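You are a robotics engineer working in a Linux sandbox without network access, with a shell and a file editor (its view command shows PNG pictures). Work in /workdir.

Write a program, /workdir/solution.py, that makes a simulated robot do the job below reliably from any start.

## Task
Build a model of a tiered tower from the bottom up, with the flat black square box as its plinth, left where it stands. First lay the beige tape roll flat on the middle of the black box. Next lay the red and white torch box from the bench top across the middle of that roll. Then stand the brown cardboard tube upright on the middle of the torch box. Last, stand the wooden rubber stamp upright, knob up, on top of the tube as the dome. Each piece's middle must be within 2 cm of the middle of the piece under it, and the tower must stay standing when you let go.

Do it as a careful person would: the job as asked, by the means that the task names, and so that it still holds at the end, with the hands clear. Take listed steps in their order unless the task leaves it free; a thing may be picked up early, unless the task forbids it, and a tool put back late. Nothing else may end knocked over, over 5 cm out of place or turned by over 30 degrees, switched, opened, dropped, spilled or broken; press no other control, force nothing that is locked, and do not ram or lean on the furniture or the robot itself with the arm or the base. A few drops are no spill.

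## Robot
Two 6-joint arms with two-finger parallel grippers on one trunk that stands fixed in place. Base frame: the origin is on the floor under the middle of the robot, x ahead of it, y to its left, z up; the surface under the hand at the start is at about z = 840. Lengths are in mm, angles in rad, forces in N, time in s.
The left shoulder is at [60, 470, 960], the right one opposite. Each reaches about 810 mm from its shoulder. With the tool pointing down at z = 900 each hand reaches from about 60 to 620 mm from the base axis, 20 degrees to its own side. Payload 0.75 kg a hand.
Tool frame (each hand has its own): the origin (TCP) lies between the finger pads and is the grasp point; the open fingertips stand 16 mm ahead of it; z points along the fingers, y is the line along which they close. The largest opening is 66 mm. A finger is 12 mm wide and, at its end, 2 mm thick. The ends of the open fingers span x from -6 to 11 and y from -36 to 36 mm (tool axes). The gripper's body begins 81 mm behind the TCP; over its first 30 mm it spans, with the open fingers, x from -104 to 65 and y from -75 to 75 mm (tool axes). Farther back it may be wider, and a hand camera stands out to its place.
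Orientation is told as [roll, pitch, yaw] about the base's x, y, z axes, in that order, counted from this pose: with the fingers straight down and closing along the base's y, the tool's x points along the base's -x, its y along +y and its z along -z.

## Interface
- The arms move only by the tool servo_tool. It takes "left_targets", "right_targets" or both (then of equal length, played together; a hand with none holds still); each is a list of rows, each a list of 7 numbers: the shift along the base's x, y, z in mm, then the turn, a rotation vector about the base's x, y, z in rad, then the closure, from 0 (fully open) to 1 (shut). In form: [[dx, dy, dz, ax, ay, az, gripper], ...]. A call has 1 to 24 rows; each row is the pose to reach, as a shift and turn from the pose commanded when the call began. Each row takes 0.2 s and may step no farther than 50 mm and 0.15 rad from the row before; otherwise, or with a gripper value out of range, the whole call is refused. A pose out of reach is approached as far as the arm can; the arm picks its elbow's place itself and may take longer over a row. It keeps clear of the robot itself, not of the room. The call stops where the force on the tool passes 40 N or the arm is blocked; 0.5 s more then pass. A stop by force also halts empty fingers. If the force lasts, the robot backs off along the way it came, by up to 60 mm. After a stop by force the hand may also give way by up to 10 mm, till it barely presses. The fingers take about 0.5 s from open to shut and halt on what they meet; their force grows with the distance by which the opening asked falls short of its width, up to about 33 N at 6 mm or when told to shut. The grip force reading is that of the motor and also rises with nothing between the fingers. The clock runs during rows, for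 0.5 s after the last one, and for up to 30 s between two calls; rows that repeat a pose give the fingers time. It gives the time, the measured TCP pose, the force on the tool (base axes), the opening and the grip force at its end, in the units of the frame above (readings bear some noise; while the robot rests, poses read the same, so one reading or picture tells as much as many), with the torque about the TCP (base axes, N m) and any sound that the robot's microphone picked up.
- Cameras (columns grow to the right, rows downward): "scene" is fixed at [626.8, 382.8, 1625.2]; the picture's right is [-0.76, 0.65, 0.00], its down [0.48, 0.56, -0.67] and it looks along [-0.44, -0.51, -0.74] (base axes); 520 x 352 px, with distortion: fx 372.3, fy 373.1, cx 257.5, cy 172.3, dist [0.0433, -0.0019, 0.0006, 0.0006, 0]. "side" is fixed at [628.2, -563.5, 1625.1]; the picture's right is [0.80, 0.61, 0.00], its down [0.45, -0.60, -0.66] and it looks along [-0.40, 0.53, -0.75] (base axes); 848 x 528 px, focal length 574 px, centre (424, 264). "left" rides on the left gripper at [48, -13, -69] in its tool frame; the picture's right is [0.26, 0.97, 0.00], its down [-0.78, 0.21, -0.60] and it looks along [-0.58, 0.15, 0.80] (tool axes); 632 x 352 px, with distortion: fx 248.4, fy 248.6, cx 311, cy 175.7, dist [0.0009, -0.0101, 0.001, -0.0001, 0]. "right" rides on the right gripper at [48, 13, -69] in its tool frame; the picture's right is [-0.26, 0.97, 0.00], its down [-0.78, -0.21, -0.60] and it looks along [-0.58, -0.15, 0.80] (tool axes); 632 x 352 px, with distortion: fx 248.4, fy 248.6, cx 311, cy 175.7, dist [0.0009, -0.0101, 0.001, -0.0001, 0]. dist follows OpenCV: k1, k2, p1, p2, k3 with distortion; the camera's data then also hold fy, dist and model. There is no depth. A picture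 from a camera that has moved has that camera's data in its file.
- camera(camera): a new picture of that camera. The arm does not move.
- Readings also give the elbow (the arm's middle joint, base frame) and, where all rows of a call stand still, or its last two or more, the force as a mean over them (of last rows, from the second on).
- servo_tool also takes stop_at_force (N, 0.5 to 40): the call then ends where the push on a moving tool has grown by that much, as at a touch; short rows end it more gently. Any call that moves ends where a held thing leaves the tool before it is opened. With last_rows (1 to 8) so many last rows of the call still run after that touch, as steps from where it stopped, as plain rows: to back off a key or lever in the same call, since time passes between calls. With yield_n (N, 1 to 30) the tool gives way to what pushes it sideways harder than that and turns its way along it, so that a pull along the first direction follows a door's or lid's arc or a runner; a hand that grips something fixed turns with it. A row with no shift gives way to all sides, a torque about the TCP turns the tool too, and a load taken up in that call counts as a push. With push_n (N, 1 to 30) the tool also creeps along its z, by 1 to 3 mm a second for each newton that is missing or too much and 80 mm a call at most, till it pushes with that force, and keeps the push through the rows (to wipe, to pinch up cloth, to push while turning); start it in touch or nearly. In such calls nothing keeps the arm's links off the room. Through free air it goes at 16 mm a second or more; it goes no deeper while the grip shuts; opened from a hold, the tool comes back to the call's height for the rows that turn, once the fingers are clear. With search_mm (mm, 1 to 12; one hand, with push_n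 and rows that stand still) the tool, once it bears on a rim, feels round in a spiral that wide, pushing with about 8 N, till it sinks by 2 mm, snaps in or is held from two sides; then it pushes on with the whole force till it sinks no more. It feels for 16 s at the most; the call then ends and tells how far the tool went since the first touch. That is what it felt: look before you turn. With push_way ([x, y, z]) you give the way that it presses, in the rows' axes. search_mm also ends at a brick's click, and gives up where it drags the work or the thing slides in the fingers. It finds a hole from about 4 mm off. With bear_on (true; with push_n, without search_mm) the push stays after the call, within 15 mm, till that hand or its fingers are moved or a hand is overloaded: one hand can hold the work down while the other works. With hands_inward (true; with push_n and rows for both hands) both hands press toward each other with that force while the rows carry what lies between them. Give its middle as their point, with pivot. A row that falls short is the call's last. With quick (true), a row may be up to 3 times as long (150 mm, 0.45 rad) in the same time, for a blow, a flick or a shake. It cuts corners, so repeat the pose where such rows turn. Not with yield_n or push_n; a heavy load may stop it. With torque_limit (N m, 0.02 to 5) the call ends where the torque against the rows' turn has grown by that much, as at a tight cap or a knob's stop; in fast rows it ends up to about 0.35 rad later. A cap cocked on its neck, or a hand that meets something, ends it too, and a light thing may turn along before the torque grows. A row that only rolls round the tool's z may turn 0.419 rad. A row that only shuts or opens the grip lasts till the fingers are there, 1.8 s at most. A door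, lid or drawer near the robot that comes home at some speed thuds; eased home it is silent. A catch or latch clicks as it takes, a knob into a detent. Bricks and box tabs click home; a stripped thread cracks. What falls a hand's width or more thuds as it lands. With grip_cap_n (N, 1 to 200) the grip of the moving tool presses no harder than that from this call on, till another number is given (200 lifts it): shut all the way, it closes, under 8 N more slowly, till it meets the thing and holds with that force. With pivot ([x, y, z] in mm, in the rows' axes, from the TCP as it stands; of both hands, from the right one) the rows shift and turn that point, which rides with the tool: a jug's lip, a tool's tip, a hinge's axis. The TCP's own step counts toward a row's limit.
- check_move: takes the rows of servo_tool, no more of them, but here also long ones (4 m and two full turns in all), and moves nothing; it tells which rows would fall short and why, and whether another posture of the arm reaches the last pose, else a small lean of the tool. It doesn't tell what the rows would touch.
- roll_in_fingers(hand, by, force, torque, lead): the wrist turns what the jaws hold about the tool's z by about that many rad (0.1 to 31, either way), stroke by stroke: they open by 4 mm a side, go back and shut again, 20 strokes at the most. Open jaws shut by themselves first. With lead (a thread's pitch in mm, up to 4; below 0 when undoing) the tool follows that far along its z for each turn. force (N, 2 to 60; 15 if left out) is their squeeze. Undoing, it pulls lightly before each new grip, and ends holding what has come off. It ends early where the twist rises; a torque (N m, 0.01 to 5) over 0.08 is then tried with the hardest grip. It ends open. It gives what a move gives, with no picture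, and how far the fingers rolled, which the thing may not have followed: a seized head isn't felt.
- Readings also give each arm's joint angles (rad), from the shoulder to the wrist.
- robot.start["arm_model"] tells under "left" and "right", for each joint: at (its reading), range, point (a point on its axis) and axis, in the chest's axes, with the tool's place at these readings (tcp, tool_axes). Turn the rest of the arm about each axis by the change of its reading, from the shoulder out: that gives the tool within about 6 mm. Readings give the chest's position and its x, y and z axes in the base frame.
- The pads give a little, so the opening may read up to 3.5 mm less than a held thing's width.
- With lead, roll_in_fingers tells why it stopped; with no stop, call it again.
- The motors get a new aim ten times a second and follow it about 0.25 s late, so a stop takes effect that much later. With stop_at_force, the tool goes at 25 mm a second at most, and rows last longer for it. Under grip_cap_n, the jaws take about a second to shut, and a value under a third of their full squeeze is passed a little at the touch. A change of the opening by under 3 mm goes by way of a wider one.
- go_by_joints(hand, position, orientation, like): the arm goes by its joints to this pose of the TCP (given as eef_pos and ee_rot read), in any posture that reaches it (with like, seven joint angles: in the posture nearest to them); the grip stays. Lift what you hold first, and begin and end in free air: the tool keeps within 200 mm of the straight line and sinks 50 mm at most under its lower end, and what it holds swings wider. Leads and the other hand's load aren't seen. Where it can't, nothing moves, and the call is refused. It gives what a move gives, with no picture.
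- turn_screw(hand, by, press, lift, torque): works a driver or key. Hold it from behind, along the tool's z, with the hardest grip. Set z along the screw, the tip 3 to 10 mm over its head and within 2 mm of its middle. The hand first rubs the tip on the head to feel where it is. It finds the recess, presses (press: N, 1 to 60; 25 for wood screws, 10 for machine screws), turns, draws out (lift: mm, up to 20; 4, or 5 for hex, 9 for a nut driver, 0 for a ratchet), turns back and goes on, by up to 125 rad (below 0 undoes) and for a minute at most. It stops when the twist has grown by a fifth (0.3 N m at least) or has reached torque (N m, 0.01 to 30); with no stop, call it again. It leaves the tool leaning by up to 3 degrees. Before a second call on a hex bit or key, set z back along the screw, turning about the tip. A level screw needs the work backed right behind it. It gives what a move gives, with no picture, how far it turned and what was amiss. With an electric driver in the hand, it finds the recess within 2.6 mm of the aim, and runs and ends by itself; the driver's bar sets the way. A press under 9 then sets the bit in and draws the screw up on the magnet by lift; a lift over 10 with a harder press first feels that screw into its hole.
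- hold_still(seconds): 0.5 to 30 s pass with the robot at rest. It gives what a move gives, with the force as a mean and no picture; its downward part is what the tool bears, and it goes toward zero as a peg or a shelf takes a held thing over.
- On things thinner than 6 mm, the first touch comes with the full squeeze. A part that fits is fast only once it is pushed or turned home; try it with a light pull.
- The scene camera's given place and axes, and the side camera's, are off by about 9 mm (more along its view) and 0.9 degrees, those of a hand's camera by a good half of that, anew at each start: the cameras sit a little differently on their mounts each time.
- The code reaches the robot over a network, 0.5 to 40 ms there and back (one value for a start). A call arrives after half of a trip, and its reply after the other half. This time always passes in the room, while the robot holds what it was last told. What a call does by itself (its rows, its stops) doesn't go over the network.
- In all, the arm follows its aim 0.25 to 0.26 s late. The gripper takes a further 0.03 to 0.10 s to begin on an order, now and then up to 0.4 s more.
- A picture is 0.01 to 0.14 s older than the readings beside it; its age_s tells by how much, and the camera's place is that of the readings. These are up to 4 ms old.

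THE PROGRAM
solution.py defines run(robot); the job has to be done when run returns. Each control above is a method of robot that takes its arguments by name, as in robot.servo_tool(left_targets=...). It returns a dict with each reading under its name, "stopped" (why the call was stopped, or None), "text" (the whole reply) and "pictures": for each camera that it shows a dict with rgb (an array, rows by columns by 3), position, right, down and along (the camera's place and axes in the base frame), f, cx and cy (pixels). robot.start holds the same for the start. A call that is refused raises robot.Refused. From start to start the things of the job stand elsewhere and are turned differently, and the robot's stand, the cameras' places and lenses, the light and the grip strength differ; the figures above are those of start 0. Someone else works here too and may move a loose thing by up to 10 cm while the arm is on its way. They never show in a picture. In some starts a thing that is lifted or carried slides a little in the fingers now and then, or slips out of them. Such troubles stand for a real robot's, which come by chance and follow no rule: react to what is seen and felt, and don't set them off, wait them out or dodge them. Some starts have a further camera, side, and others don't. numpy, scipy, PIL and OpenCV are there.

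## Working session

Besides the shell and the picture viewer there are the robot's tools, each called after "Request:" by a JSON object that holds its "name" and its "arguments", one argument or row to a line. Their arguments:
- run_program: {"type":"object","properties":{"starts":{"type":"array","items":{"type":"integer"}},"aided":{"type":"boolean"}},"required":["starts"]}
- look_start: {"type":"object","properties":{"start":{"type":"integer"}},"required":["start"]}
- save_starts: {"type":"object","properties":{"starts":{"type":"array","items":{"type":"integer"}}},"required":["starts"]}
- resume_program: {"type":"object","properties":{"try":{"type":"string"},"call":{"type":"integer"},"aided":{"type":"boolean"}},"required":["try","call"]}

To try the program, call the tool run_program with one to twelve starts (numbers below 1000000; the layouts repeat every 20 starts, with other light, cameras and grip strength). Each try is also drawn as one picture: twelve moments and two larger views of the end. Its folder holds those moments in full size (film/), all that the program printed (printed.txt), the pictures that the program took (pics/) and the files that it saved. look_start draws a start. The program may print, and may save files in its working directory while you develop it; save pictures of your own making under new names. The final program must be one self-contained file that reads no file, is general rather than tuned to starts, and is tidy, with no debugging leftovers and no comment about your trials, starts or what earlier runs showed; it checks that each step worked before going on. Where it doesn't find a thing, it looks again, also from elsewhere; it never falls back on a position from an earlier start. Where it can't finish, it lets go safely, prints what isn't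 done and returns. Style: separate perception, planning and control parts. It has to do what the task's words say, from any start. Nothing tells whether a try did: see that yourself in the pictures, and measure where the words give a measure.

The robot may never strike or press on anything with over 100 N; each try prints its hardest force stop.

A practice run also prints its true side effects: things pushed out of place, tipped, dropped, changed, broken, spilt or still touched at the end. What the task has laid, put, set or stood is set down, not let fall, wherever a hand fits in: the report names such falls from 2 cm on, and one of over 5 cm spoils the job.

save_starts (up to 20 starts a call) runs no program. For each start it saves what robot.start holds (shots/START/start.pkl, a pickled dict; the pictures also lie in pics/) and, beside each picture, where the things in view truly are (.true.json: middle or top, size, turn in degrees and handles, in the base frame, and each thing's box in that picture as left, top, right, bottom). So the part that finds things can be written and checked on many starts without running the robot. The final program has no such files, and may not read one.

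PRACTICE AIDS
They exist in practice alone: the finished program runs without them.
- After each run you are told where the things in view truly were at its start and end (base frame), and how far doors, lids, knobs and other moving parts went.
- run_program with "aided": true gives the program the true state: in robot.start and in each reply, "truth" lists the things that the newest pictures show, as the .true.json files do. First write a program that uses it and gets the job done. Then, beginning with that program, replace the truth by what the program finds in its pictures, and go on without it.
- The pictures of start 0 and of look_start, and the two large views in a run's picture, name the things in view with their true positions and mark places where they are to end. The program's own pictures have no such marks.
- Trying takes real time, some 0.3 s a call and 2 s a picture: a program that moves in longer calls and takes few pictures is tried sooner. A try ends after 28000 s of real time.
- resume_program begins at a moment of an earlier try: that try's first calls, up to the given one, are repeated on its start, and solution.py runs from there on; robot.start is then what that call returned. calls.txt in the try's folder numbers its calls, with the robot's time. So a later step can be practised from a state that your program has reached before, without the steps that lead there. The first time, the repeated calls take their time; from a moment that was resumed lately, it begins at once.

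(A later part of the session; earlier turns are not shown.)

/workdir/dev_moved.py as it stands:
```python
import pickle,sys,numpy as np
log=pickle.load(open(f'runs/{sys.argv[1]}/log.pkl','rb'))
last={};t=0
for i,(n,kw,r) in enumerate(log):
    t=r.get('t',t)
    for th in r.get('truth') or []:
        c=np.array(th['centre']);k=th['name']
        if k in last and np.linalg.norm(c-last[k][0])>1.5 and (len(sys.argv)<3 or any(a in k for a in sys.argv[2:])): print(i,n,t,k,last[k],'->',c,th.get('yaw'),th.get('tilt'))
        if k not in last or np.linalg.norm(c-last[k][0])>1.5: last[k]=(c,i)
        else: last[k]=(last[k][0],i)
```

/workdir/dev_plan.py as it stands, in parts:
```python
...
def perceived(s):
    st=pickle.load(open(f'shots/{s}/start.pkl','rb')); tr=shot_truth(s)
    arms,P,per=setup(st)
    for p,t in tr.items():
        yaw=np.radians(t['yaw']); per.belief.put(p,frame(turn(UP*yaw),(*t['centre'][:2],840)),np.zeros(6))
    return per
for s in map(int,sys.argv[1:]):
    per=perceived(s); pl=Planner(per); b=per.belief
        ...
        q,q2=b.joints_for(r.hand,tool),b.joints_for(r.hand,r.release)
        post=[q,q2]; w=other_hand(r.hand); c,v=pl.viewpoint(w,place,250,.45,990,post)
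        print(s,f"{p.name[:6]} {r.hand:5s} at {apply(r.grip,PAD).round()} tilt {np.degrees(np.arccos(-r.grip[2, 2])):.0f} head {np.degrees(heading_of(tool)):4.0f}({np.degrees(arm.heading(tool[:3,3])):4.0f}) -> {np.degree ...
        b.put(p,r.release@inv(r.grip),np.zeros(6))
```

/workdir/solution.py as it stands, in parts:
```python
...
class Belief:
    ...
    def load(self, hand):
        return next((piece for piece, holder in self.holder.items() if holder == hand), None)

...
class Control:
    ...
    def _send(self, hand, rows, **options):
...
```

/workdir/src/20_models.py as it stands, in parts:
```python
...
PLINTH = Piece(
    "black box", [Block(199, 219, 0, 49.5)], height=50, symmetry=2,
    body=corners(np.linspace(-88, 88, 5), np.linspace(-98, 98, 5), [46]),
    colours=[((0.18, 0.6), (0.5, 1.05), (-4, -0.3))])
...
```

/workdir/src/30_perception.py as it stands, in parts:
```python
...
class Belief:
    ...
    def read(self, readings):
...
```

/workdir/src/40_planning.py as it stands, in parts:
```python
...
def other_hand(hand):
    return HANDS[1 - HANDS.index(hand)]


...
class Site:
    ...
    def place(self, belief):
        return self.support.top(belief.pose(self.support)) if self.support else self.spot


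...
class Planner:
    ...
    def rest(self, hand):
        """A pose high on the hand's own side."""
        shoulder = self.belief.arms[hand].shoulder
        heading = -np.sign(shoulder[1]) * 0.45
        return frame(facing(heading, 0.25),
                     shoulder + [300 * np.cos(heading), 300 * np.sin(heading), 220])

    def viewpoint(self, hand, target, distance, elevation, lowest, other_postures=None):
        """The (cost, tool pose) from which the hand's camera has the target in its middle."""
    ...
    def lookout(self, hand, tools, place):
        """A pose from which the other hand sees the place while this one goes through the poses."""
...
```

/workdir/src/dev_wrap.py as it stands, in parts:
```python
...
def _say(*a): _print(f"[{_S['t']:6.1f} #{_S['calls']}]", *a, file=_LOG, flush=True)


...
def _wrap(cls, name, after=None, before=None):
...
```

```bash
cd /workdir && python - <<'E'
s=open('dev_plan.py').read()
s=s.replace("    return per\n","    per.homes={p:np.r_[t['centre'][:2],840.] for p,t in tr.items() if p is not PLINTH}\n    return per\n")
s=s.replace("post=[q,q2]; w=other_hand(r.hand); c,v=pl.viewpoint(w,place,250,.45,990,post)","w=other_hand(r.hand); v=pl.lookout(r.hand,[tool,r.release],place); cam=v@b.values['camera',w]; c=norm(cam[:3,3]-place); el=np.degrees(np.arcsin((cam[2,3]-place[2])/c)); isrest=np.allclose(v,pl.rest(w))")
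s=s.replace("view {c:.1f}","view d{c:.0f} el{el:.0f} {\"REST\"*isrest}")
open('dev_plan.py','w').write(s)
E
export OMP_NUM_THREADS=1 && (python dev_plan.py 0 2 4 13 > /tmp/p1.txt 2>&1 & python dev_plan.py 5 7 17 19 > /tmp/p2.txt 2>&1; wait); cat /tmp/p1.txt /tmp/p2.txt
```

```text
0 tape r left  at [22. 39. 32.] tilt 20 head  -33( -37) ->  -44( -56) [-0.1  0.6  0.1] [-0.1  1.1  0.2] slack 240 57 room 18 16 view d363 el26  33.1s
0 torch  right at [-0. -0. 25.] tilt 15 head   90(  25) ->   53(  53) [ 0.4  0.8 -1.5] [-0.   1.2 -0. ] slack 311 58 room 12 11 view d300 el17  8.7s
0 cardbo left  at [ 0. -0. 62.] tilt 35 head  -37( -38) ->  -56( -56) [-0.   0.4  0. ] [-0.  1. -0.] slack 177 56 room 27 37 view d300 el16  5.4s
0 rubber right at [ 0. -0. 60.] tilt 50 head   -0(  26) ->   53(  53) [-1.3  0.5  1.7] [-0.   0.8 -0. ] slack 208 86 room 44 39 view d300 el17  3.2s
2 tape r left  at [43. 12. 32.] tilt 20 head  -46( -50) ->  -64( -52) [-0.   0.6  0.1] [ 0.1  1.1 -0.2] slack 254 59 room 18 16 view d362 el26  28.6s
2 torch  right at [-0. -0. 25.] tilt 25 head   90(  31) ->   64(  52) [ 0.6  0.8 -1.7] [ 0.1  1.1 -0.3] slack 291 55 room 11 11 view d300 el16  6.6s
2 cardbo left  at [-0.  0. 62.] tilt 40 head    1( -26) ->  -52( -52) [-0.8  0.5  1.2] [ 0.   0.9 -0. ] slack 179 75 room 48 38 view d300 el17  6.1s
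2 rubber right at [ 0. -0. 60.] tilt 50 head   -0(  20) ->   52(  52) [-1.4  0.4  1.7] [-0.   0.9 -0. ] slack 213 55 room 47 39 view d300 el26  2.7s
4 tape r left  at [23. 39. 32.] tilt 20 head  -35( -40) ->  -58( -46) [-0.1  0.6  0.2] [ 0.1  1.  -0.2] slack 253 75 room 18 16 view d362 el26  30.0s
4 torch  right at [ 0. -0. 25.] tilt 40 head   90(  36) ->   52(  52) [ 1.   0.8 -2. ] [ 0.   0.8 -0. ] slack 246 51 room 11 10 view d300 el17  3.6s
4 cardbo left  at [-0. -0. 62.] tilt 35 head  -29( -27) ->  -46( -46) [ 0.1  0.4 -0.1] [-0.  1. -0.] slack 178 71 room 41 38 view d300 el17  4.7s
4 rubber right at [-0.  0. 60.] tilt 65 head   15(  33) ->   52(  52) [-2.   0.4  2.2] [ 0.   0.5 -0. ] slack 148 52 room 13 48 view d300 el26  2.7s
13 tape r left  at [  0. -45.  32.] tilt 30 head  -55( -43) ->  -34( -58) [ 0.4  0.4 -0.6] [-0.2  1.   0.5] slack 261 37 room 18 15 view d363 el26  16.1s
13 torch  right at [-0. -0. 25.] tilt 10 head   90(  18) ->   71(  47) [ 0.2  0.8 -1.5] [ 0.1  1.3 -0.5] slack 297 77 room 12 12 view d300 el17  11.0s
13 cardbo left  at [-0. -0. 62.] tilt 50 head   -6( -42) ->  -58( -58) [-1.1  0.7  1.6] [ 0.   0.7 -0. ] slack 139 53 room 17 39 view d300 el16  5.6s
13 rubber right at [-0. -0. 60.] tilt 40 head   -0(  23) ->   47(  47) [-1.   0.4  1.3] [-0.   1.1 -0. ] slack 265 83 room 33 39 view d300 el17  2.4s
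5 tape r left  at [32. 32. 32.] tilt 20 head  -35( -32) ->  -28( -52) [ 0.   0.5 -0.1] [-0.1  1.1  0.4] slack 279 57 room 18 16 view d362 el26  30.9s
5 torch  right at [-0. -0. 25.] tilt 25 head   90(  36) ->   51(  51) [ 0.6  0.7 -1.6] [-0.  1. -0.] slack 286 65 room 11 10 view d300 el17  7.5s
5 cardbo left  at [ 0.  0. 62.] tilt 40 head   -3( -29) ->  -52( -52) [-0.8  0.5  1.2] [ 0.   0.9 -0. ] slack 182 68 room 43 38 view d300 el16  5.3s
5 rubber right at [ 0. -0. 60.] tilt 50 head   -0(  26) ->   51(  51) [-1.3  0.5  1.7] [-0.   0.9 -0. ] slack 199 62 room 39 39 view d300 el26  3.3s
7 tape r left  at [-39.  23.  32.] tilt 20 head  -53( -48) ->  -64( -52) [ 0.1  0.5 -0.2] [ 0.1  1.1 -0.2] slack 275 59 room 18 16 view d363 el26  29.7s
7 torch  right at [-0. -0. 25.] tilt 25 head   90(  26) ->   52(  52) [ 0.6  0.8 -1.7] [ 0.  1. -0.] slack 253 57 room 11 11 view d300 el17  6.8s
7 cardbo left  at [-0. -0. 62.] tilt 50 head  -15( -36) ->  -52( -52) [-1.3  0.4  1.6] [-0.   0.5 -0. ] slack 199 109 room 17 39 view d300 el17  8.1s
7 rubber right at [ 0.  0. 60.] tilt 55 head   75(  42) ->   52(  52) [ 1.6  0.7 -2.1] [ 0.   0.7 -0. ] slack 262 72 room 32 42 view d300 el17  4.0s
17 tape r left  at [ 22. -39.  32.] tilt 25 head  -60( -56) ->  -78( -54) [ 0.1  0.5 -0.2] [ 0.2  1.  -0.5] slack 252 46 room 18 15 view d362 el26  22.9s
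17 torch  right at [ 0. -0. 25.] tilt 20 head   90(  39) ->   13(  49) [ 0.4  0.8 -1.4] [-0.2  1.2  0.8] slack 259 56 room 11 10 view d300 el16  6.9s
17 cardbo left  at [-0. -0. 62.] tilt 45 head   -0( -40) ->  -54( -54) [-1.   0.7  1.6] [ 0.   0.8 -0. ] slack 173 60 room 21 38 view d300 el17  5.0s
17 rubber right at [ 0.  0. 60.] tilt 50 head   -0(  18) ->   49(  49) [-1.8  0.4  2.1] [-0.   0.8 -0. ] slack 318 80 room 47 39 view d300 el16  2.9s
19 tape r left  at [-12. -43.  32.] tilt 25 head  -32( -29) ->  -37( -49) [ 0.1  0.5 -0.1] [-0.1  1.   0.2] slack 229 61 room 18 15 view d362 el26  18.4s
19 torch  right at [ 0. -0. 25.] tilt 30 head   90(  37) ->   38(  50) [ 0.7  0.8 -1.6] [-0.1  1.   0.3] slack 227 48 room 11 11 view d300 el17  4.5s
19 cardbo left  at [ 0. -0. 62.] tilt 40 head  -16( -25) ->  -49( -49) [-0.4  0.4  0.5] [ 0.   0.9 -0. ] slack 167 60 room 48 37 view d300 el17  3.4s
19 rubber right at [ 0.  0. 60.] tilt 55 head   -0(  23) ->   50(  50) [-1.5  0.4  1.8] [-0.   0.8 -0. ] slack 174 51 room 47 41 view d300 el26  2.0s
```

```bash
cd /workdir && grep -n -B8 -A6 "slipped" runs/008_start102/log.txt | cut -c1-220; python dev_moved.py 008_start102 torch | head; sed -n '/== stand torch/,/== _let_go/p' runs/009_start102/log.txt | cut -c1-220;  sed -n '/== stand tape/,/== _let_go/p' runs/009_start114/log.txt | cut -c1-220
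```

```text
63 servo_tool 119.0 torch box (array([ 349., -300.,  865.]), 62) -> [ 352. -300.  865.] -90.0 0
64 servo_tool 121.1 torch box (array([ 352., -300.,  865.]), 63) -> [ 354. -301.  882.] -89.0 1
67 servo_tool 127.7 torch box (array([ 354., -301.,  882.]), 66) -> [ 359. -281.  865.] -95.0 0
97 servo_tool 186.3 torch box (array([ 359., -281.,  865.]), 96) -> [ 364. -281.  865.] -95.0 0
98 servo_tool 187.8 torch box (array([ 364., -281.,  865.]), 97) -> [ 363. -281.  902.] -95.0 0
101 servo_tool 194.4 torch box (array([ 363., -281.,  902.]), 100) -> [ 391.  -56. 1063.] -116.0 3
102 servo_tool 196.0 torch box (array([ 391.,  -56., 1063.]), 101) -> [ 429.    2. 1003.] -116.0 4
106 servo_tool 200.1 torch box (array([ 429.,    2., 1003.]), 105) -> [431.  -1. 980.] -115.0 1
110 servo_tool 204.8 torch box (array([431.,  -1., 980.]), 109) -> [432.  -1. 963.] -116.0 1
[ 202.9 #86] == stand torch box
[ 212.7 #87]   move right by [ 42.8 236.9 173.6] err [  6.    3.6 -12.2] 2.8deg dq [  640.   303. -1053.  -665.   373.  1885.] eq [  4.  54. -51. -22.  38.  -9.] F [-12.8, -18.6, -12.4] op 49.8
[ 214.5 #88]   move right by [ 37.6  51.3 -57.6] err [-2.4 -3.1 -3.1] 0.5deg dq [  -7.  236. -190.   22.  -86.   11.] eq [ -1. -19.  42.   2. -22.   9.] F [-13.3, -15.8, -4.9] op 49.7
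[ 215.5 #91] 033_left ok:blac,tape,torc,card,rubb  torc[ 0.5 -0.3  1. ] lean 5.0/5 inhand[11.5 -3.8 31.8]
[ 215.5 #91] 034_right ok:torc  torc[ 0.8 -0.4  0.9] lean 5.1/5 inhand[13.6 -3.7 35.6]
[ 220.0 #92]   move right by [  1.5   3.5 -21.3] err [0.3 0.5 0. ] 0.5deg dq [  -6.  102. -130.   26.  114.  -16.] eq [ 1. -2.  4. -2. -6. -7.] F [-19.8, -23.9, -8.5] op 49.7
[ 221.0 #95] 035_left ok:blac,tape,torc,card  torc[ 0.5 -0.8  1.3] lean 0.8/0 inhand[13.6 -4.1 35.8]
[ 221.0 #95] 036_right ok:blac,torc  torc[-0.2  0.   1.6] lean 0.5/0 inhand[13.6 -4.  35.8]
[ 225.1 #96]   move right by [  0.1  -1.1 -14.8] err [0.5 1.  2.8] 0.2deg dq [ -1.  -8.  64.  -1. -56.   3.] eq [ -1.   6. -19.   3.  13.  -5.] F [19.3, 25.5, 2.2] op 49.7
[ 226.1 #99] 037_left ok:blac,tape,torc,card  torc[-0.2  0.3  0.8] lean 0.8/0 inhand[13.6 -4.3 35.5]
[ 226.1 #99] 038_right ok:blac,tape,torc  torc[-0.1  0.4  0.6] lean 0.4/0 inhand[14.1 -4.  35.6]
[ 226.1 #99] == _let_go torch box
[  60.1 #24] == stand tape roll
[  65.3 #25]   move left by [  0.6   0.4 109.9] err [ 1.6 -1.5  0.7] 0.2deg dq [   0. -124. -239.    3.  363.   -4.] eq [  1.   6. -10.   2.   3.   2.] F [1.2, -2.6, -10.5] op 14.9
[  67.8 #26]   move left by [  19.5 -228.6  -53.1] err [  1.1   3.6 -10.9] 1.1deg dq [ 387.  518. -554.  -41.   41.  123.] eq [ -4.  11.  15.  -7. -10.   6.] F [-14.9, 15.5, -5.6] op 14.9
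[  68.9 #29] 012_right ok:blac,tape,torc,rubb  tape[-2.  -0.8  1.6] lean 5.1/5 inhand[ 14.9 -42.3  42.3]
[  68.9 #29] 013_left ok:blac,tape,card  tape[-0.5  0.8  1. ] lean 5.2/5 inhand[ 16.9 -41.6  43.9]
[  73.2 #30]   move left by [ -1.8  -0.3 -12.3] err [-1.6 -1.2  0.9] 0.5deg dq [-27.  35. -27.  93.  37. -45.] eq [ 5. -4.  4. -5. -2. -1.] F [-8.9, 8.2, -1.5] op 14.9
[  74.2 #33] 014_right ok:blac,tape,torc,rubb  tape[-0.2 -0.7  1. ] lean 0.5/0 inhand[ 16.7 -41.6  44. ]
[  74.2 #33] 015_left ok:blac,tape,card  tape[ 0.2 -0.   0.7] lean 0.4/0 inhand[ 16.9 -41.6  43.9]
[  77.4 #34]   move left by [  1.5   1.  -16.2] err [-0.6 -0.5  2.4] 0.5deg dq [ -4.  13.  33.   2. -46.  -5.] eq [ 0. -7.  5.  3. -5.  2.] F [-3.6, 2.0, 4.8] op 14.9
[  78.4 #37] 016_right ok:blac,tape,torc,rubb  tape[-0.  -0.2  0.7] lean 0.4/1 inhand[ 16.8 -41.7  43.8]
[  78.4 #37] 017_left ok:blac,tape,card  tape[0.1 0.3 0.5] lean 0.4/1 inhand[ 17.2 -41.9  43.5]
[  78.4 #37] == _let_go tape roll
```

```bash
cd /workdir && cat > dev_faults.py <<'E'
# writes src/dev_fault.py: my own deliberate let-go's (practice only) keyed by layout. usage: layout:piece:when ...
import sys,json,glob
tab={}
for a in sys.argv[1:]:
    s,*f=a.split(':');tr={}
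    for fn in glob.glob(f'shots/{s}/pics/*.true.json'):
        for t in json.load(open(fn))['things']: tr[t['name']]=t
    tab[tuple(round(x) for n in ('beige tape roll','torch box') for x in tr[n]['centre'][:2])]=f
open('src/dev_fault.py','w').write(f'''

_FAULTS = {tab!r}
_F = dict(f=None, n=0, stand=False)
def _drop(c, hand):
    _say('!! INJECTED let-go', _F['f']); _F['f'] = None
    c._send(hand, [[0] * 6 + [0.0]] * 3 + [[0] * 6 + [1.0]])
def _hit(b, when):
    f = _F['f']
    return next((h for p, h in b.holder.items() if f and p.name.startswith(f[0]) and f[1] == when), None)
def _fw(sk, piece, *a):
    h = _hit(sk.belief, 'hover' if _F['stand'] else 'lift')
    if h: _drop(sk.control, h)
def _fm(c, r, b, hand, *a):
    if _F['stand'] and _hit(c.perception.belief, 'leg') == hand: _drop(c, hand)
_wrap(Skills, '_watch', None, _fw)
_wrap(Control, 'move', _fm)
_wrap(Skills, 'stand', None, lambda *a: _F.update(stand=True))
_wrap(Skills, 'take', None, lambda *a: _F.update(stand=False))
_run2 = run
def run(robot):
    tr = {{t['name']: t for t in robot.start.get('truth') or []}}
    if 'beige tape roll' in tr and 'torch box' in tr:
        key = np.array([x for n in ('beige tape roll', 'torch box') for x in tr[n]['centre'][:2]])
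        _F['f'] = next((f for k, f in _FAULTS.items() if abs(key - k).max() < 3), None)
    _say('FAULT', _F['f'])
    if _F['f'] and 'noside' in _F['f']: robot.start['pictures'].pop('side', None)
    _run2(robot)
''')
E
cat > build.sh <<'E'
#!/bin/sh
cd /workdir
cat src/[1-6]0_*.py > solution.py
[ "$1" = dev -o "$1" = fault ] && cat src/dev_wrap.py >> solution.py
[ "$1" = fault ] && cat src/dev_fault.py >> solution.py
python -m py_compile solution.py && wc -l solution.py
E
python dev_faults.py 0:card:lift 1:card:leg 2:card:hover 3:rubb:lift 4:rubb:leg 5:rubb:hover 6:torch:leg 7:torch:hover 8:tape:leg 9:tape:hover:noside 11:card:leg:noside 13:x:noside && ./build.sh fault
```

```text
2084 solution.py
```

Request:
{"name": "run_program", "arguments": {
  "starts": [200,201,202,203,204,205,206,207,208,209,211,213],
  "aided": true
}}

```text
start 200: the program ran to its end; ended at 384 s after 218 calls; force stops 0; side effects: none; picture: runs/010_start200/film.png
truly, at the start (base frame, mm): beige tape roll middle [367.0, 180.0, 864.0], turned -3.0 degrees; flat dark box middle [399.0, -25.0, 865.0], turned 94.0 degrees; torch box middle [326.0, -346.0, 865.0], turned -90.0 degrees; empty label core middle [477.0, 145.0, 892.0], turned -112.0 degrees; rubber stamp middle [531.0, -242.0, 879.0], turned -90.0 degrees; small carton front flap middle [577.0, -435.0, 995.0], turned to 104.0 degrees (shut 0.0, open 110.0); small carton left flap middle [645.0, -343.0, 990.0], turned to 108.0 degrees (shut 0.0, open 110.0)
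truly, at the end (base frame, mm): beige tape roll middle [398.0, -25.0, 914.0], turned -35.0 degrees; flat dark box middle [399.0, -25.0, 865.0], turned 94.0 degrees; torch box middle [398.0, -24.0, 963.0], turned -116.0 degrees; empty label core middle [397.0, -25.0, 1040.0], turned -142.0 degrees; rubber stamp middle [395.0, -26.0, 1131.0], turned -37.0 degrees; small carton front flap middle [577.0, -435.0, 995.0], turned to 104.0 degrees (shut 0.0, open 110.0); small carton left flap middle [645.0, -343.0, 990.0], turned to 108.0 degrees (shut 0.0, open 110.0); wide carton front flap middle [494.0, 688.0, 1048.0], turned to 221.2 degrees (shut 0.0, open 150.0); small carton right flap middle [645.0, -522.0, 991.0], turned to 98.0 degrees (shut 0.0, open 110.0); ochre carton front flap middle [517.0, 696.0, 1104.0], turned to 218.2 degrees (shut 0.0, open 150.0); large carton front flap middle [545.0, 690.0, 1143.0], turned to 213.3 degrees (shut 0.0, open 150.0); tall carton front flap middle [575.0, 689.0, 1183.0], turned to 211.3 degrees (shut 0.0, open 150.0); small carton back flap middle [712.0, -435.0, 995.0], turned to 102.0 degrees (shut 0.0, open 110.0); huge carton front flap middle [481.0, 702.0, 981.0], turned to 236.0 degrees (shut 0.0, open 150.0); small carton middle [645.0, -435.0, 902.0], turned -90.0 degrees
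truly, parts that move: small carton front flap turns from 0 (shut) to 110 (open) degrees: 104 at the start, 104 to 104 on the way, 104 at the end; small carton left flap turns from 0 (shut) to 110 (open) degrees: 108 at the start, 108 to 108 on the way, 108 at the end; small carton right flap turns from 0 (shut) to 110 (open) degrees: 98 at the start, 98 to 98 on the way, 98 at the end; small carton back flap turns from 0 (shut) to 110 (open) degrees: 102 at the start, 102 to 102 on the way, 102 at the end; huge carton right flap turns from 0 (shut) to 150 (open) degrees: 241 at the start, 241 to 241 on the way, 241 at the end; wide carton right flap turns from 0 (shut) to 150 (open) degrees: 226.2 at the start, 226.2 to 226.2 on the way, 226.2 at the end; ochre carton right flap turns from 0 (shut) to 150 (open) degrees: 217.2 at the start, 217.2 to 217.2 on the way, 217.2 at the end; wide carton front flap turns from 0 (shut) to 150 (open) degrees: 221.2 at the start, 221.2 to 221.2 on the way, 221.2 at the end
[209] Taking stock: the cardboard tube has slid in the fingers.
[384] Done: the tower stands.

start 201: the program ran to its end; ended at 497 s after 172 calls; force stops 0; side effects: label core on the floor; label core was dropped, not set down; picture: runs/010_start201/film.png
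truly, at the start (base frame, mm): beige tape roll middle [384.0, 251.0, 864.0], turned -37.0 degrees; flat dark box middle [420.0, -21.0, 865.0], turned -93.0 degrees; torch box middle [399.0, -209.0, 865.0], turned -90.0 degrees; empty label core middle [532.0, 193.0, 892.0], turned -117.0 degrees; rubber stamp middle [536.0, -177.0, 879.0], turned -90.0 degrees; small carton front flap middle [577.0, -385.0, 995.0], turned to 104.0 degrees (shut 0.0, open 110.0); small carton left flap middle [645.0, -293.0, 990.0], turned to 108.0 degrees (shut 0.0, open 110.0)
truly, at the end (base frame, mm): beige tape roll middle [420.0, -21.0, 914.0], turned -83.0 degrees; flat dark box middle [420.0, -21.0, 865.0], turned -93.0 degrees; torch box middle [418.0, -20.0, 963.0], turned -142.0 degrees; empty label core middle [-226.0, 714.0, 16.0], turned -110.0 degrees; rubber stamp middle [536.0, -177.0, 879.0], turned -90.0 degrees; small carton front flap middle [577.0, -385.0, 995.0], turned to 104.0 degrees (shut 0.0, open 110.0); small carton left flap middle [645.0, -293.0, 990.0], turned to 108.0 degrees (shut 0.0, open 110.0); small carton right flap middle [645.0, -472.0, 991.0], turned to 98.0 degrees (shut 0.0, open 110.0); small carton back flap middle [712.0, -385.0, 995.0], turned to 102.0 degrees (shut 0.0, open 110.0); small carton middle [645.0, -385.0, 902.0], turned -90.0 degrees; wide carton front flap middle [494.0, 738.0, 1048.0], turned to 221.2 degrees (shut 0.0, open 150.0)
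truly, parts that move: small carton front flap turns from 0 (shut) to 110 (open) degrees: 104 at the start, 104 to 104 on the way, 104 at the end; small carton left flap turns from 0 (shut) to 110 (open) degrees: 108 at the start, 108 to 108 on the way, 108 at the end; small carton right flap turns from 0 (shut) to 110 (open) degrees: 98 at the start, 98 to 98 on the way, 98 at the end; small carton back flap turns from 0 (shut) to 110 (open) degrees: 102 at the start, 102 to 102 on the way, 102 at the end; huge carton right flap turns from 0 (shut) to 150 (open) degrees: 241 at the start, 241 to 241 on the way, 241 at the end; wide carton right flap turns from 0 (shut) to 150 (open) degrees: 226.2 at the start, 226.2 to 226.2 on the way, 226.2 at the end; ochre carton right flap turns from 0 (shut) to 150 (open) degrees: 217.2 at the start, 217.2 to 217.2 on the way, 217.2 at the end; wide carton front flap turns from 0 (shut) to 150 (open) degrees: 221.2 at the start, 221.2 to 221.2 on the way, 221.2 at the end
[221] Taking stock: the cardboard tube has slipped out.
[473] Cannot go on: the cardboard tube cannot be found.
[497] Not done: the cardboard tube is not on the middle of the torch box.
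[497] Not done: the rubber stamp is not on the middle of the cardboard tube.

start 202: the program ran to its end; ended at 321 s after 177 calls; force stops 0; side effects: none; picture: runs/010_start202/film.png
truly, at the start (base frame, mm): beige tape roll middle [353.0, 195.0, 864.0], turned -151.0 degrees; flat dark box middle [430.0, 0.0, 865.0], turned -90.0 degrees; torch box middle [349.0, -300.0, 865.0], turned -90.0 degrees; empty label core middle [533.0, 241.0, 892.0], turned -119.0 degrees; rubber stamp middle [554.0, -288.0, 879.0], turned -90.0 degrees; small carton front flap middle [577.0, -385.0, 995.0], turned to 104.0 degrees (shut 0.0, open 110.0); small carton left flap middle [645.0, -293.0, 990.0], turned to 108.0 degrees (shut 0.0, open 110.0)
truly, at the end (base frame, mm): beige tape roll middle [429.0, 0.0, 914.0], turned -145.0 degrees; flat dark box middle [430.0, 0.0, 865.0], turned -90.0 degrees; torch box middle [429.0, 0.0, 963.0], turned -129.0 degrees; empty label core middle [428.0, -1.0, 1040.0], turned -171.0 degrees; rubber stamp middle [429.0, -3.0, 1131.0], turned -39.0 degrees; small carton front flap middle [577.0, -385.0, 995.0], turned to 104.0 degrees (shut 0.0, open 110.0); small carton left flap middle [645.0, -293.0, 990.0], turned to 108.0 degrees (shut 0.0, open 110.0); small carton right flap middle [645.0, -472.0, 991.0], turned to 98.0 degrees (shut 0.0, open 110.0); small carton back flap middle [712.0, -385.0, 995.0], turned to 102.0 degrees (shut 0.0, open 110.0); small carton middle [645.0, -385.0, 902.0], turned -90.0 degrees
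truly, parts that move: small carton front flap turns from 0 (shut) to 110 (open) degrees: 104 at the start, 104 to 104 on the way, 104 at the end; small carton left flap turns from 0 (shut) to 110 (open) degrees: 108 at the start, 108 to 108 on the way, 108 at the end; small carton right flap turns from 0 (shut) to 110 (open) degrees: 98 at the start, 98 to 98 on the way, 98 at the end; small carton back flap turns from 0 (shut) to 110 (open) degrees: 102 at the start, 102 to 102 on the way, 102 at the end; huge carton right flap turns from 0 (shut) to 150 (open) degrees: 241 at the start, 241 to 241 on the way, 241 at the end; wide carton right flap turns from 0 (shut) to 150 (open) degrees: 226.2 at the start, 226.2 to 226.2 on the way, 226.2 at the end; ochre carton right flap turns from 0 (shut) to 150 (open) degrees: 217.2 at the start, 217.2 to 217.2 on the way, 217.2 at the end; large carton right flap turns from 0 (shut) to 150 (open) degrees: 214.3 at the start, 214.3 to 214.3 on the way, 214.3 at the end
[320] Done: the tower stands.

start 203: the program ran to its end; ended at 339 s after 161 calls; force stops 0; side effects: stamp tipped; picture: runs/010_start203/film.png
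truly, at the start (base frame, mm): beige tape roll middle [338.0, 243.0, 864.0], turned -132.0 degrees; flat dark box middle [380.0, 50.0, 865.0], turned -90.0 degrees; torch box middle [341.0, -213.0, 865.0], turned -90.0 degrees; empty label core middle [474.0, 198.0, 892.0], turned -151.0 degrees; rubber stamp middle [472.0, -203.0, 879.0], turned -90.0 degrees; small carton left flap middle [595.0, -243.0, 990.0], turned to 108.0 degrees (shut 0.0, open 110.0); small carton front flap middle [527.0, -335.0, 995.0], turned to 104.0 degrees (shut 0.0, open 110.0)
truly, at the end (base frame, mm): beige tape roll middle [380.0, 50.0, 914.0], turned -144.0 degrees; flat dark box middle [380.0, 50.0, 865.0], turned -90.0 degrees; torch box middle [378.0, 51.0, 963.0], turned -134.0 degrees; empty label core middle [377.0, 51.0, 1040.0], turned 158.0 degrees; rubber stamp middle [476.0, -112.0, 863.0], turned 90.0 degrees; small carton front flap middle [527.0, -335.0, 995.0], turned to 104.0 degrees (shut 0.0, open 110.0); small carton right flap middle [595.0, -422.0, 991.0], turned to 98.0 degrees (shut 0.0, open 110.0); small carton left flap middle [595.0, -243.0, 990.0], turned to 108.0 degrees (shut 0.0, open 110.0); small carton back flap middle [662.0, -335.0, 995.0], turned to 102.0 degrees (shut 0.0, open 110.0); small carton middle [595.0, -335.0, 902.0], turned -90.0 degrees
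truly, parts that move: small carton left flap turns from 0 (shut) to 110 (open) degrees: 108 at the start, 108 to 108 on the way, 108 at the end; small carton front flap turns from 0 (shut) to 110 (open) degrees: 104 at the start, 104 to 104 on the way, 104 at the end; small carton back flap turns from 0 (shut) to 110 (open) degrees: 102 at the start, 102 to 102 on the way, 102 at the end; small carton right flap turns from 0 (shut) to 110 (open) degrees: 98 at the start, 98 to 98 on the way, 98 at the end; huge carton right flap turns from 0 (shut) to 150 (open) degrees: 241 at the start, 241 to 241 on the way, 241 at the end
[290] Taking stock: the rubber stamp has slipped out.
[308] Cannot go on: there is no way to take the rubber stamp.
[339] Not done: the rubber stamp is not on the middle of the cardboard tube.

start 204: the program ran to its end; ended at 426 s after 190 calls; force stops 0; side effects: stamp tipped; stamp was dropped, not set down; picture: runs/010_start204/film.png
truly, at the start (base frame, mm): beige tape roll middle [393.0, 246.0, 864.0], turned 175.0 degrees; flat dark box middle [464.0, 51.0, 865.0], turned 77.0 degrees; torch box middle [395.0, -226.0, 865.0], turned -90.0 degrees; empty label core middle [530.0, 231.0, 892.0], turned -59.0 degrees; rubber stamp middle [586.0, -130.0, 879.0], turned -90.0 degrees
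truly, at the end (base frame, mm): beige tape roll middle [465.0, 50.0, 914.0], turned 171.0 degrees; flat dark box middle [464.0, 51.0, 865.0], turned 77.0 degrees; torch box middle [463.0, 52.0, 963.0], turned -129.0 degrees; empty label core middle [462.0, 53.0, 1040.0], turned -73.0 degrees; rubber stamp middle [567.0, -109.0, 856.0], turned 31.0 degrees; small carton front flap middle [627.0, -335.0, 995.0], turned to 104.0 degrees (shut 0.0, open 110.0); small carton right flap middle [695.0, -422.0, 991.0], turned to 98.0 degrees (shut 0.0, open 110.0); small carton left flap middle [695.0, -243.0, 990.0], turned to 108.0 degrees (shut 0.0, open 110.0)
truly, parts that move: small carton front flap turns from 0 (shut) to 110 (open) degrees: 104 at the start, 104 to 104 on the way, 104 at the end; small carton left flap turns from 0 (shut) to 110 (open) degrees: 108 at the start, 108 to 108 on the way, 108 at the end; small carton right flap turns from 0 (shut) to 110 (open) degrees: 98 at the start, 98 to 98 on the way, 98 at the end; small carton back flap turns from 0 (shut) to 110 (open) degrees: 102 at the start, 102 to 102 on the way, 102 at the end; huge carton right flap turns from 0 (shut) to 150 (open) degrees: 241 at the start, 241 to 241 on the way, 241 at the end; ctrl key slides from 0 (shut) to 3 (open) mm: -0 at the start, -0 to -0 on the way, -0 at the end
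[50] Taking stock: the tape roll is not seen where it should be.
[381] Taking stock: the rubber stamp has slipped out.
[395] Cannot go on: there is no way to take the rubber stamp.
[426] Not done: the rubber stamp is not on the middle of the cardboard tube.

start 205: the program ran to its end; ended at 418 s after 212 calls; force stops 0; side effects: none; picture: runs/010_start205/film.png
truly, at the start (base frame, mm): beige tape roll middle [354.0, 234.0, 864.0], turned 10.0 degrees; flat dark box middle [429.0, -10.0, 865.0], turned 178.0 degrees; torch box middle [342.0, -266.0, 865.0], turned -90.0 degrees; empty label core middle [516.0, 213.0, 892.0], turned -3.0 degrees; rubber stamp middle [537.0, -235.0, 879.0], turned -90.0 degrees; small carton front flap middle [577.0, -385.0, 995.0], turned to 104.0 degrees (shut 0.0, open 110.0); small carton left flap middle [645.0, -293.0, 990.0], turned to 108.0 degrees (shut 0.0, open 110.0)
truly, at the end (base frame, mm): beige tape roll middle [429.0, -10.0, 914.0], turned 18.0 degrees; flat dark box middle [429.0, -10.0, 865.0], turned 178.0 degrees; torch box middle [428.0, -10.0, 963.0], turned -141.0 degrees; empty label core middle [428.0, -10.0, 1040.0], turned -41.0 degrees; rubber stamp middle [430.0, -13.0, 1131.0], turned -37.0 degrees; small carton front flap middle [577.0, -385.0, 995.0], turned to 104.0 degrees (shut 0.0, open 110.0); small carton left flap middle [645.0, -293.0, 990.0], turned to 108.0 degrees (shut 0.0, open 110.0); small carton right flap middle [645.0, -472.0, 991.0], turned to 98.0 degrees (shut 0.0, open 110.0); small carton back flap middle [712.0, -385.0, 995.0], turned to 102.0 degrees (shut 0.0, open 110.0); small carton middle [645.0, -385.0, 902.0], turned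 -90.0 degrees; wide carton front flap middle [494.0, 738.0, 1048.0], turned to 221.2 degrees (shut 0.0, open 150.0)
truly, parts that move: small carton front flap turns from 0 (shut) to 110 (open) degrees: 104 at the start, 104 to 104 on the way, 104 at the end; small carton left flap turns from 0 (shut) to 110 (open) degrees: 108 at the start, 108 to 108 on the way, 108 at the end; small carton right flap turns from 0 (shut) to 110 (open) degrees: 98 at the start, 98 to 98 on the way, 98 at the end; small carton back flap turns from 0 (shut) to 110 (open) degrees: 102 at the start, 102 to 102 on the way, 102 at the end; huge carton right flap turns from 0 (shut) to 150 (open) degrees: 241 at the start, 241 to 241 on the way, 241 at the end; wide carton right flap turns from 0 (shut) to 150 (open) degrees: 226.2 at the start, 226.2 to 226.2 on the way, 226.2 at the end; ochre carton right flap turns from 0 (shut) to 150 (open) degrees: 217.2 at the start, 217.2 to 217.2 on the way, 217.2 at the end; ctrl key slides from 0 (shut) to 3 (open) mm: -0 at the start, -0 to -0 on the way, -0 at the end
[135] Taking stock: the torch box has slid in the fingers.
[362] Taking stock: the rubber stamp has slipped out.
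[418] Done: the tower stands.

start 206: the program ran to its end; ended at 527 s after 254 calls; force stops 0; side effects: goods was dropped, not set down; picture: runs/010_start206/film.png
truly, at the start (base frame, mm): beige tape roll middle [418.0, 239.0, 864.0], turned 98.0 degrees; flat dark box middle [442.0, -3.0, 865.0], turned -79.0 degrees; torch box middle [414.0, -324.0, 865.0], turned -90.0 degrees; empty label core middle [506.0, 257.0, 892.0], turned 88.0 degrees; rubber stamp middle [500.0, -298.0, 879.0], turned -90.0 degrees
truly, at the end (base frame, mm): beige tape roll middle [442.0, -1.0, 914.0], turned 61.0 degrees; flat dark box middle [442.0, -3.0, 865.0], turned -79.0 degrees; torch box middle [442.0, -2.0, 963.0], turned -154.0 degrees; empty label core middle [442.0, -3.0, 1040.0], turned 39.0 degrees; rubber stamp middle [440.0, -2.0, 1131.0], turned -39.0 degrees; small carton front flap middle [627.0, -385.0, 995.0], turned to 104.0 degrees (shut 0.0, open 110.0); small carton left flap middle [695.0, -293.0, 990.0], turned to 108.0 degrees (shut 0.0, open 110.0); small carton right flap middle [695.0, -472.0, 991.0], turned to 98.0 degrees (shut 0.0, open 110.0)
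truly, parts that move: small carton front flap turns from 0 (shut) to 110 (open) degrees: 104 at the start, 104 to 104 on the way, 104 at the end; small carton left flap turns from 0 (shut) to 110 (open) degrees: 108 at the start, 108 to 108 on the way, 108 at the end; small carton right flap turns from 0 (shut) to 110 (open) degrees: 98 at the start, 98 to 98 on the way, 98 at the end; small carton back flap turns from 0 (shut) to 110 (open) degrees: 102 at the start, 102 to 102 on the way, 102 at the end; huge carton right flap turns from 0 (shut) to 150 (open) degrees: 241 at the start, 241 to 241 on the way, 241 at the end; wide carton right flap turns from 0 (shut) to 150 (open) degrees: 226.2 at the start, 226.2 to 226.2 on the way, 226.2 at the end
[157] Taking stock: the torch box has slipped out.
[252] Taking stock: the right hand was stopped: stopped in row 1 (right hand): the held thing left the tool; the commanded pose is now the measured one.
[526] Done: the tower stands.

start 207: the program ran to its end; ended at 378 s after 186 calls; force stops 0; side effects: torch box was let fall 3 cm into its place; picture: runs/010_start207/film.png
truly, at the start (base frame, mm): beige tape roll middle [349.0, 213.0, 864.0], turned 67.0 degrees; flat dark box middle [430.0, 0.0, 865.0], turned -90.0 degrees; torch box middle [392.0, -308.0, 865.0], turned -90.0 degrees; empty label core middle [495.0, 151.0, 892.0], turned 180.0 degrees; rubber stamp middle [403.0, -156.0, 879.0], turned -90.0 degrees; small carton front flap middle [577.0, -385.0, 995.0], turned to 104.0 degrees (shut 0.0, open 110.0); small carton left flap middle [645.0, -293.0, 990.0], turned to 108.0 degrees (shut 0.0, open 110.0)
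truly, at the end (base frame, mm): beige tape roll middle [431.0, 2.0, 914.0], turned 49.0 degrees; flat dark box middle [430.0, 0.0, 865.0], turned -90.0 degrees; torch box middle [425.0, -1.0, 963.0], turned -128.0 degrees; empty label core middle [425.0, 0.0, 1040.0], turned 138.0 degrees; rubber stamp middle [425.0, -2.0, 1131.0], turned -111.0 degrees; small carton front flap middle [577.0, -385.0, 995.0], turned to 104.0 degrees (shut 0.0, open 110.0); small carton left flap middle [645.0, -293.0, 990.0], turned to 108.0 degrees (shut 0.0, open 110.0); small carton right flap middle [645.0, -472.0, 991.0], turned to 98.0 degrees (shut 0.0, open 110.0); small carton back flap middle [712.0, -385.0, 995.0], turned to 102.0 degrees (shut 0.0, open 110.0); small carton middle [645.0, -385.0, 902.0], turned -90.0 degrees
truly, parts that move: small carton front flap turns from 0 (shut) to 110 (open) degrees: 104 at the start, 104 to 104 on the way, 104 at the end; small carton left flap turns from 0 (shut) to 110 (open) degrees: 108 at the start, 108 to 108 on the way, 108 at the end; small carton right flap turns from 0 (shut) to 110 (open) degrees: 98 at the start, 98 to 98 on the way, 98 at the end; small carton back flap turns from 0 (shut) to 110 (open) degrees: 102 at the start, 102 to 102 on the way, 102 at the end; huge carton right flap turns from 0 (shut) to 150 (open) degrees: 241 at the start, 241 to 241 on the way, 241 at the end
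[155] Taking stock: the torch box has slipped out.
[377] Done: the tower stands.

start 208: the program ran to its end; ended at 420 s after 220 calls; force stops 0; side effects: none; picture: runs/010_start208/film.png
truly, at the start (base frame, mm): beige tape roll middle [380.0, 223.0, 864.0], turned 179.0 degrees; flat dark box middle [430.0, 0.0, 865.0], turned -90.0 degrees; torch box middle [318.0, -243.0, 865.0], turned -90.0 degrees; empty label core middle [492.0, 192.0, 892.0], turned 13.0 degrees; rubber stamp middle [502.0, -207.0, 879.0], turned -90.0 degrees; small carton front flap middle [577.0, -385.0, 995.0], turned to 104.0 degrees (shut 0.0, open 110.0); small carton left flap middle [645.0, -293.0, 990.0], turned to 108.0 degrees (shut 0.0, open 110.0)
truly, at the end (base frame, mm): beige tape roll middle [432.0, 1.0, 914.0], turned 156.0 degrees; flat dark box middle [430.0, 0.0, 865.0], turned -90.0 degrees; torch box middle [431.0, 1.0, 963.0], turned -116.0 degrees; empty label core middle [430.0, 0.0, 1040.0], turned -34.0 degrees; rubber stamp middle [428.0, -1.0, 1131.0], turned -39.0 degrees; small carton front flap middle [577.0, -385.0, 995.0], turned to 104.0 degrees (shut 0.0, open 110.0); small carton left flap middle [645.0, -293.0, 990.0], turned to 108.0 degrees (shut 0.0, open 110.0); small carton right flap middle [645.0, -472.0, 991.0], turned to 98.0 degrees (shut 0.0, open 110.0); small carton back flap middle [712.0, -385.0, 995.0], turned to 102.0 degrees (shut 0.0, open 110.0); small carton middle [645.0, -385.0, 902.0], turned -90.0 degrees
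truly, parts that move: small carton front flap turns from 0 (shut) to 110 (open) degrees: 104 at the start, 104 to 104 on the way, 104 at the end; small carton left flap turns from 0 (shut) to 110 (open) degrees: 108 at the start, 108 to 108 on the way, 108 at the end; small carton right flap turns from 0 (shut) to 110 (open) degrees: 98 at the start, 98 to 98 on the way, 98 at the end; small carton back flap turns from 0 (shut) to 110 (open) degrees: 102 at the start, 102 to 102 on the way, 102 at the end; huge carton right flap turns from 0 (shut) to 150 (open) degrees: 241 at the start, 241 to 241 on the way, 241 at the end; wide carton right flap turns from 0 (shut) to 150 (open) degrees: 226.2 at the start, 226.2 to 226.2 on the way, 226.2 at the end
[72] Taking stock: the tape roll has slipped out.
[420] Done: the tower stands.

start 209: the program ran to its end; ended at 380 s after 179 calls; force stops 0; side effects: beige tape roll was let fall 2 cm into its place; picture: runs/010_start209/film.png
truly, at the start (base frame, mm): beige tape roll middle [368.0, 249.0, 864.0], turned 9.0 degrees; flat dark box middle [380.0, 50.0, 865.0], turned -90.0 degrees; torch box middle [282.0, -193.0, 865.0], turned -90.0 degrees; empty label core middle [488.0, 195.0, 892.0], turned -73.0 degrees; rubber stamp middle [393.0, -112.0, 879.0], turned -90.0 degrees; small carton left flap middle [595.0, -243.0, 990.0], turned to 108.0 degrees (shut 0.0, open 110.0); small carton front flap middle [527.0, -335.0, 995.0], turned to 104.0 degrees (shut 0.0, open 110.0)
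truly, at the end (base frame, mm): beige tape roll middle [379.0, 51.0, 914.0], turned -7.0 degrees; flat dark box middle [380.0, 50.0, 865.0], turned -90.0 degrees; torch box middle [379.0, 49.0, 963.0], turned -110.0 degrees; empty label core middle [379.0, 48.0, 1040.0], turned -117.0 degrees; rubber stamp middle [379.0, 46.0, 1131.0], turned -105.0 degrees; small carton front flap middle [527.0, -335.0, 995.0], turned to 104.0 degrees (shut 0.0, open 110.0); small carton right flap middle [595.0, -422.0, 991.0], turned to 98.0 degrees (shut 0.0, open 110.0); small carton left flap middle [595.0, -243.0, 990.0], turned to 108.0 degrees (shut 0.0, open 110.0); small carton back flap middle [662.0, -335.0, 995.0], turned to 102.0 degrees (shut 0.0, open 110.0); small carton middle [595.0, -335.0, 902.0], turned -90.0 degrees
truly, parts that move: small carton left flap turns from 0 (shut) to 110 (open) degrees: 108 at the start, 108 to 108 on the way, 108 at the end; small carton front flap turns from 0 (shut) to 110 (open) degrees: 104 at the start, 104 to 104 on the way, 104 at the end; small carton right flap turns from 0 (shut) to 110 (open) degrees: 98 at the start, 98 to 98 on the way, 98 at the end; small carton back flap turns from 0 (shut) to 110 (open) degrees: 102 at the start, 102 to 102 on the way, 102 at the end; huge carton right flap turns from 0 (shut) to 150 (open) degrees: 241 at the start, 241 to 241 on the way, 241 at the end; wide carton right flap turns from 0 (shut) to 150 (open) degrees: 226.2 at the start, 226.2 to 226.2 on the way, 226.2 at the end
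[75] Taking stock: the tape roll has slipped out.
[379] Done: the tower stands.

start 211: the program ran to its end; ended at 525 s after 239 calls; force stops 0; side effects: none; picture: runs/010_start211/film.png
truly, at the start (base frame, mm): beige tape roll middle [359.0, 378.0, 864.0], turned -179.0 degrees; flat dark box middle [346.0, 153.0, 865.0], turned 10.0 degrees; torch box middle [299.0, -141.0, 865.0], turned -90.0 degrees; empty label core middle [487.0, 400.0, 892.0], turned -117.0 degrees; rubber stamp middle [462.0, -42.0, 879.0], turned -90.0 degrees; small carton front flap middle [527.0, -235.0, 995.0], turned to 104.0 degrees (shut 0.0, open 110.0); small carton right flap middle [595.0, -322.0, 991.0], turned to 98.0 degrees (shut 0.0, open 110.0); barcode scanner middle [585.0, -582.0, 871.0], turned -2.0 degrees; scanner trigger middle [594.0, -559.0, 871.0], slid to -0.0 (shut 0.0, open 4.0); medium carton left flap middle [665.0, -697.0, 1041.0], turned to 132.0 degrees (shut 0.0, open 132.0)
truly, at the end (base frame, mm): beige tape roll middle [347.0, 154.0, 914.0], turned 142.0 degrees; flat dark box middle [346.0, 152.0, 865.0], turned 10.0 degrees; torch box middle [346.0, 153.0, 963.0], turned -47.0 degrees; empty label core middle [344.0, 155.0, 1040.0], turned 142.0 degrees; rubber stamp middle [343.0, 155.0, 1131.0], turned -122.0 degrees; small carton front flap middle [527.0, -235.0, 995.0], turned to 104.0 degrees (shut 0.0, open 110.0); small carton right flap middle [595.0, -322.0, 991.0], turned to 98.0 degrees (shut 0.0, open 110.0); small carton left flap middle [595.0, -143.0, 990.0], turned to 108.0 degrees (shut 0.0, open 110.0); small carton back flap middle [662.0, -235.0, 995.0], turned to 102.0 degrees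 (shut 0.0, open 110.0); small carton middle [595.0, -235.0, 902.0], turned -90.0 degrees
truly, parts that move: small carton front flap turns from 0 (shut) to 110 (open) degrees: 104 at the start, 104 to 104 on the way, 104 at the end; small carton right flap turns from 0 (shut) to 110 (open) degrees: 98 at the start, 98 to 98 on the way, 98 at the end; scanner trigger slides from 0 (shut) to 4 (open) mm: -0 at the start, -0 to -0 on the way, -0 at the end; medium carton left flap turns from 0 (shut) to 132 (open) degrees: 132 at the start, 132 to 132 on the way, 132 at the end; small carton left flap turns from 0 (shut) to 110 (open) degrees: 108 at the start, 108 to 108 on the way, 108 at the end; huge carton right flap turns from 0 (shut) to 150 (open) degrees: 241 at the start, 241 to 241 on the way, 241 at the end; small carton back flap turns from 0 (shut) to 110 (open) degrees: 102 at the start, 102 to 102 on the way, 102 at the end; wide carton right flap turns from 0 (shut) to 150 (open) degrees: 226.2 at the start, 226.2 to 226.2 on the way, 226.2 at the end
[262] Taking stock: the cardboard tube has slipped out.
[524] Done: the tower stands.

start 213: the program ran to its end; ended at 485 s after 241 calls; force stops 2, the hardest at 40 N; side effects: none; picture: runs/010_start213/film.png
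truly, at the start (base frame, mm): beige tape roll middle [339.0, 154.0, 864.0], turned 125.0 degrees; flat dark box middle [410.0, -89.0, 865.0], turned 3.0 degrees; torch box middle [344.0, -379.0, 865.0], turned -90.0 degrees; empty label core middle [486.0, 83.0, 892.0], turned 114.0 degrees; rubber stamp middle [467.0, -300.0, 879.0], turned -90.0 degrees; small carton left flap middle [595.0, -343.0, 990.0], turned to 108.0 degrees (shut 0.0, open 110.0); small carton front flap middle [527.0, -435.0, 995.0], turned to 104.0 degrees (shut 0.0, open 110.0); small carton middle [595.0, -435.0, 902.0], turned -90.0 degrees
truly, at the end (base frame, mm): beige tape roll middle [411.0, -88.0, 914.0], turned 75.0 degrees; flat dark box middle [410.0, -89.0, 865.0], turned 3.0 degrees; torch box middle [412.0, -89.0, 963.0], turned -145.0 degrees; empty label core middle [410.0, -89.0, 1040.0], turned 64.0 degrees; rubber stamp middle [407.0, -90.0, 1131.0], turned -43.0 degrees; small carton front flap middle [527.0, -435.0, 995.0], turned to 104.0 degrees (shut 0.0, open 110.0); small carton left flap middle [595.0, -343.0, 990.0], turned to 108.0 degrees (shut 0.0, open 110.0); small carton right flap middle [595.0, -522.0, 991.0], turned to 98.0 degrees (shut 0.0, open 110.0); large carton front flap middle [495.0, 690.0, 1143.0], turned to 213.3 degrees (shut 0.0, open 150.0); ochre carton front flap middle [467.0, 696.0, 1104.0], turned to 218.2 degrees (shut 0.0, open 150.0); wide carton front flap middle [444.0, 688.0, 1048.0], turned to 221.2 degrees (shut 0.0, open 150.0); small carton back flap middle [662.0, -435.0, 995.0], turned to 102.0 degrees (shut 0.0, open 110.0); tall carton front flap middle [525.0, 689.0, 1183.0], turned to 211.3 degrees (shut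 0.0, open 150.0); small carton middle [595.0, -435.0, 902.0], turned -90.0 degrees; huge carton front flap middle [431.0, 702.0, 981.0], turned to 236.0 degrees (shut 0.0, open 150.0)
truly, parts that move: small carton left flap turns from 0 (shut) to 110 (open) degrees: 108 at the start, 108 to 108 on the way, 108 at the end; small carton front flap turns from 0 (shut) to 110 (open) degrees: 104 at the start, 104 to 104 on the way, 104 at the end; small carton right flap turns from 0 (shut) to 110 (open) degrees: 98 at the start, 98 to 98 on the way, 98 at the end; small carton back flap turns from 0 (shut) to 110 (open) degrees: 102 at the start, 102 to 102 on the way, 102 at the end; huge carton right flap turns from 0 (shut) to 150 (open) degrees: 241 at the start, 241 to 241 on the way, 241 at the end; large carton front flap turns from 0 (shut) to 150 (open) degrees: 213.3 at the start, 213.3 to 213.3 on the way, 213.3 at the end; tall carton front flap turns from 0 (shut) to 150 (open) degrees: 211.3 at the start, 211.3 to 211.3 on the way, 211.3 at the end; ochre carton front flap turns from 0 (shut) to 150 (open) degrees: 218.2 at the start, 218.2 to 218.2 on the way, 218.2 at the end
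[76] Taking stock: the left hand was stopped: stopped in row 7 (left hand): the force on the tool passed its limit at 40 N (the readings are from after the stop); the commanded pose is now the measured one.
[81] Taking stock: the left hand was stopped: stopped in row 4 (left hand): the force on the tool passed its limit at 40 N (the readings are from after the stop); the commanded pose is now the measured one.
[149] Taking stock: the tape roll has moved.
[485] Done: the tower stands.
```

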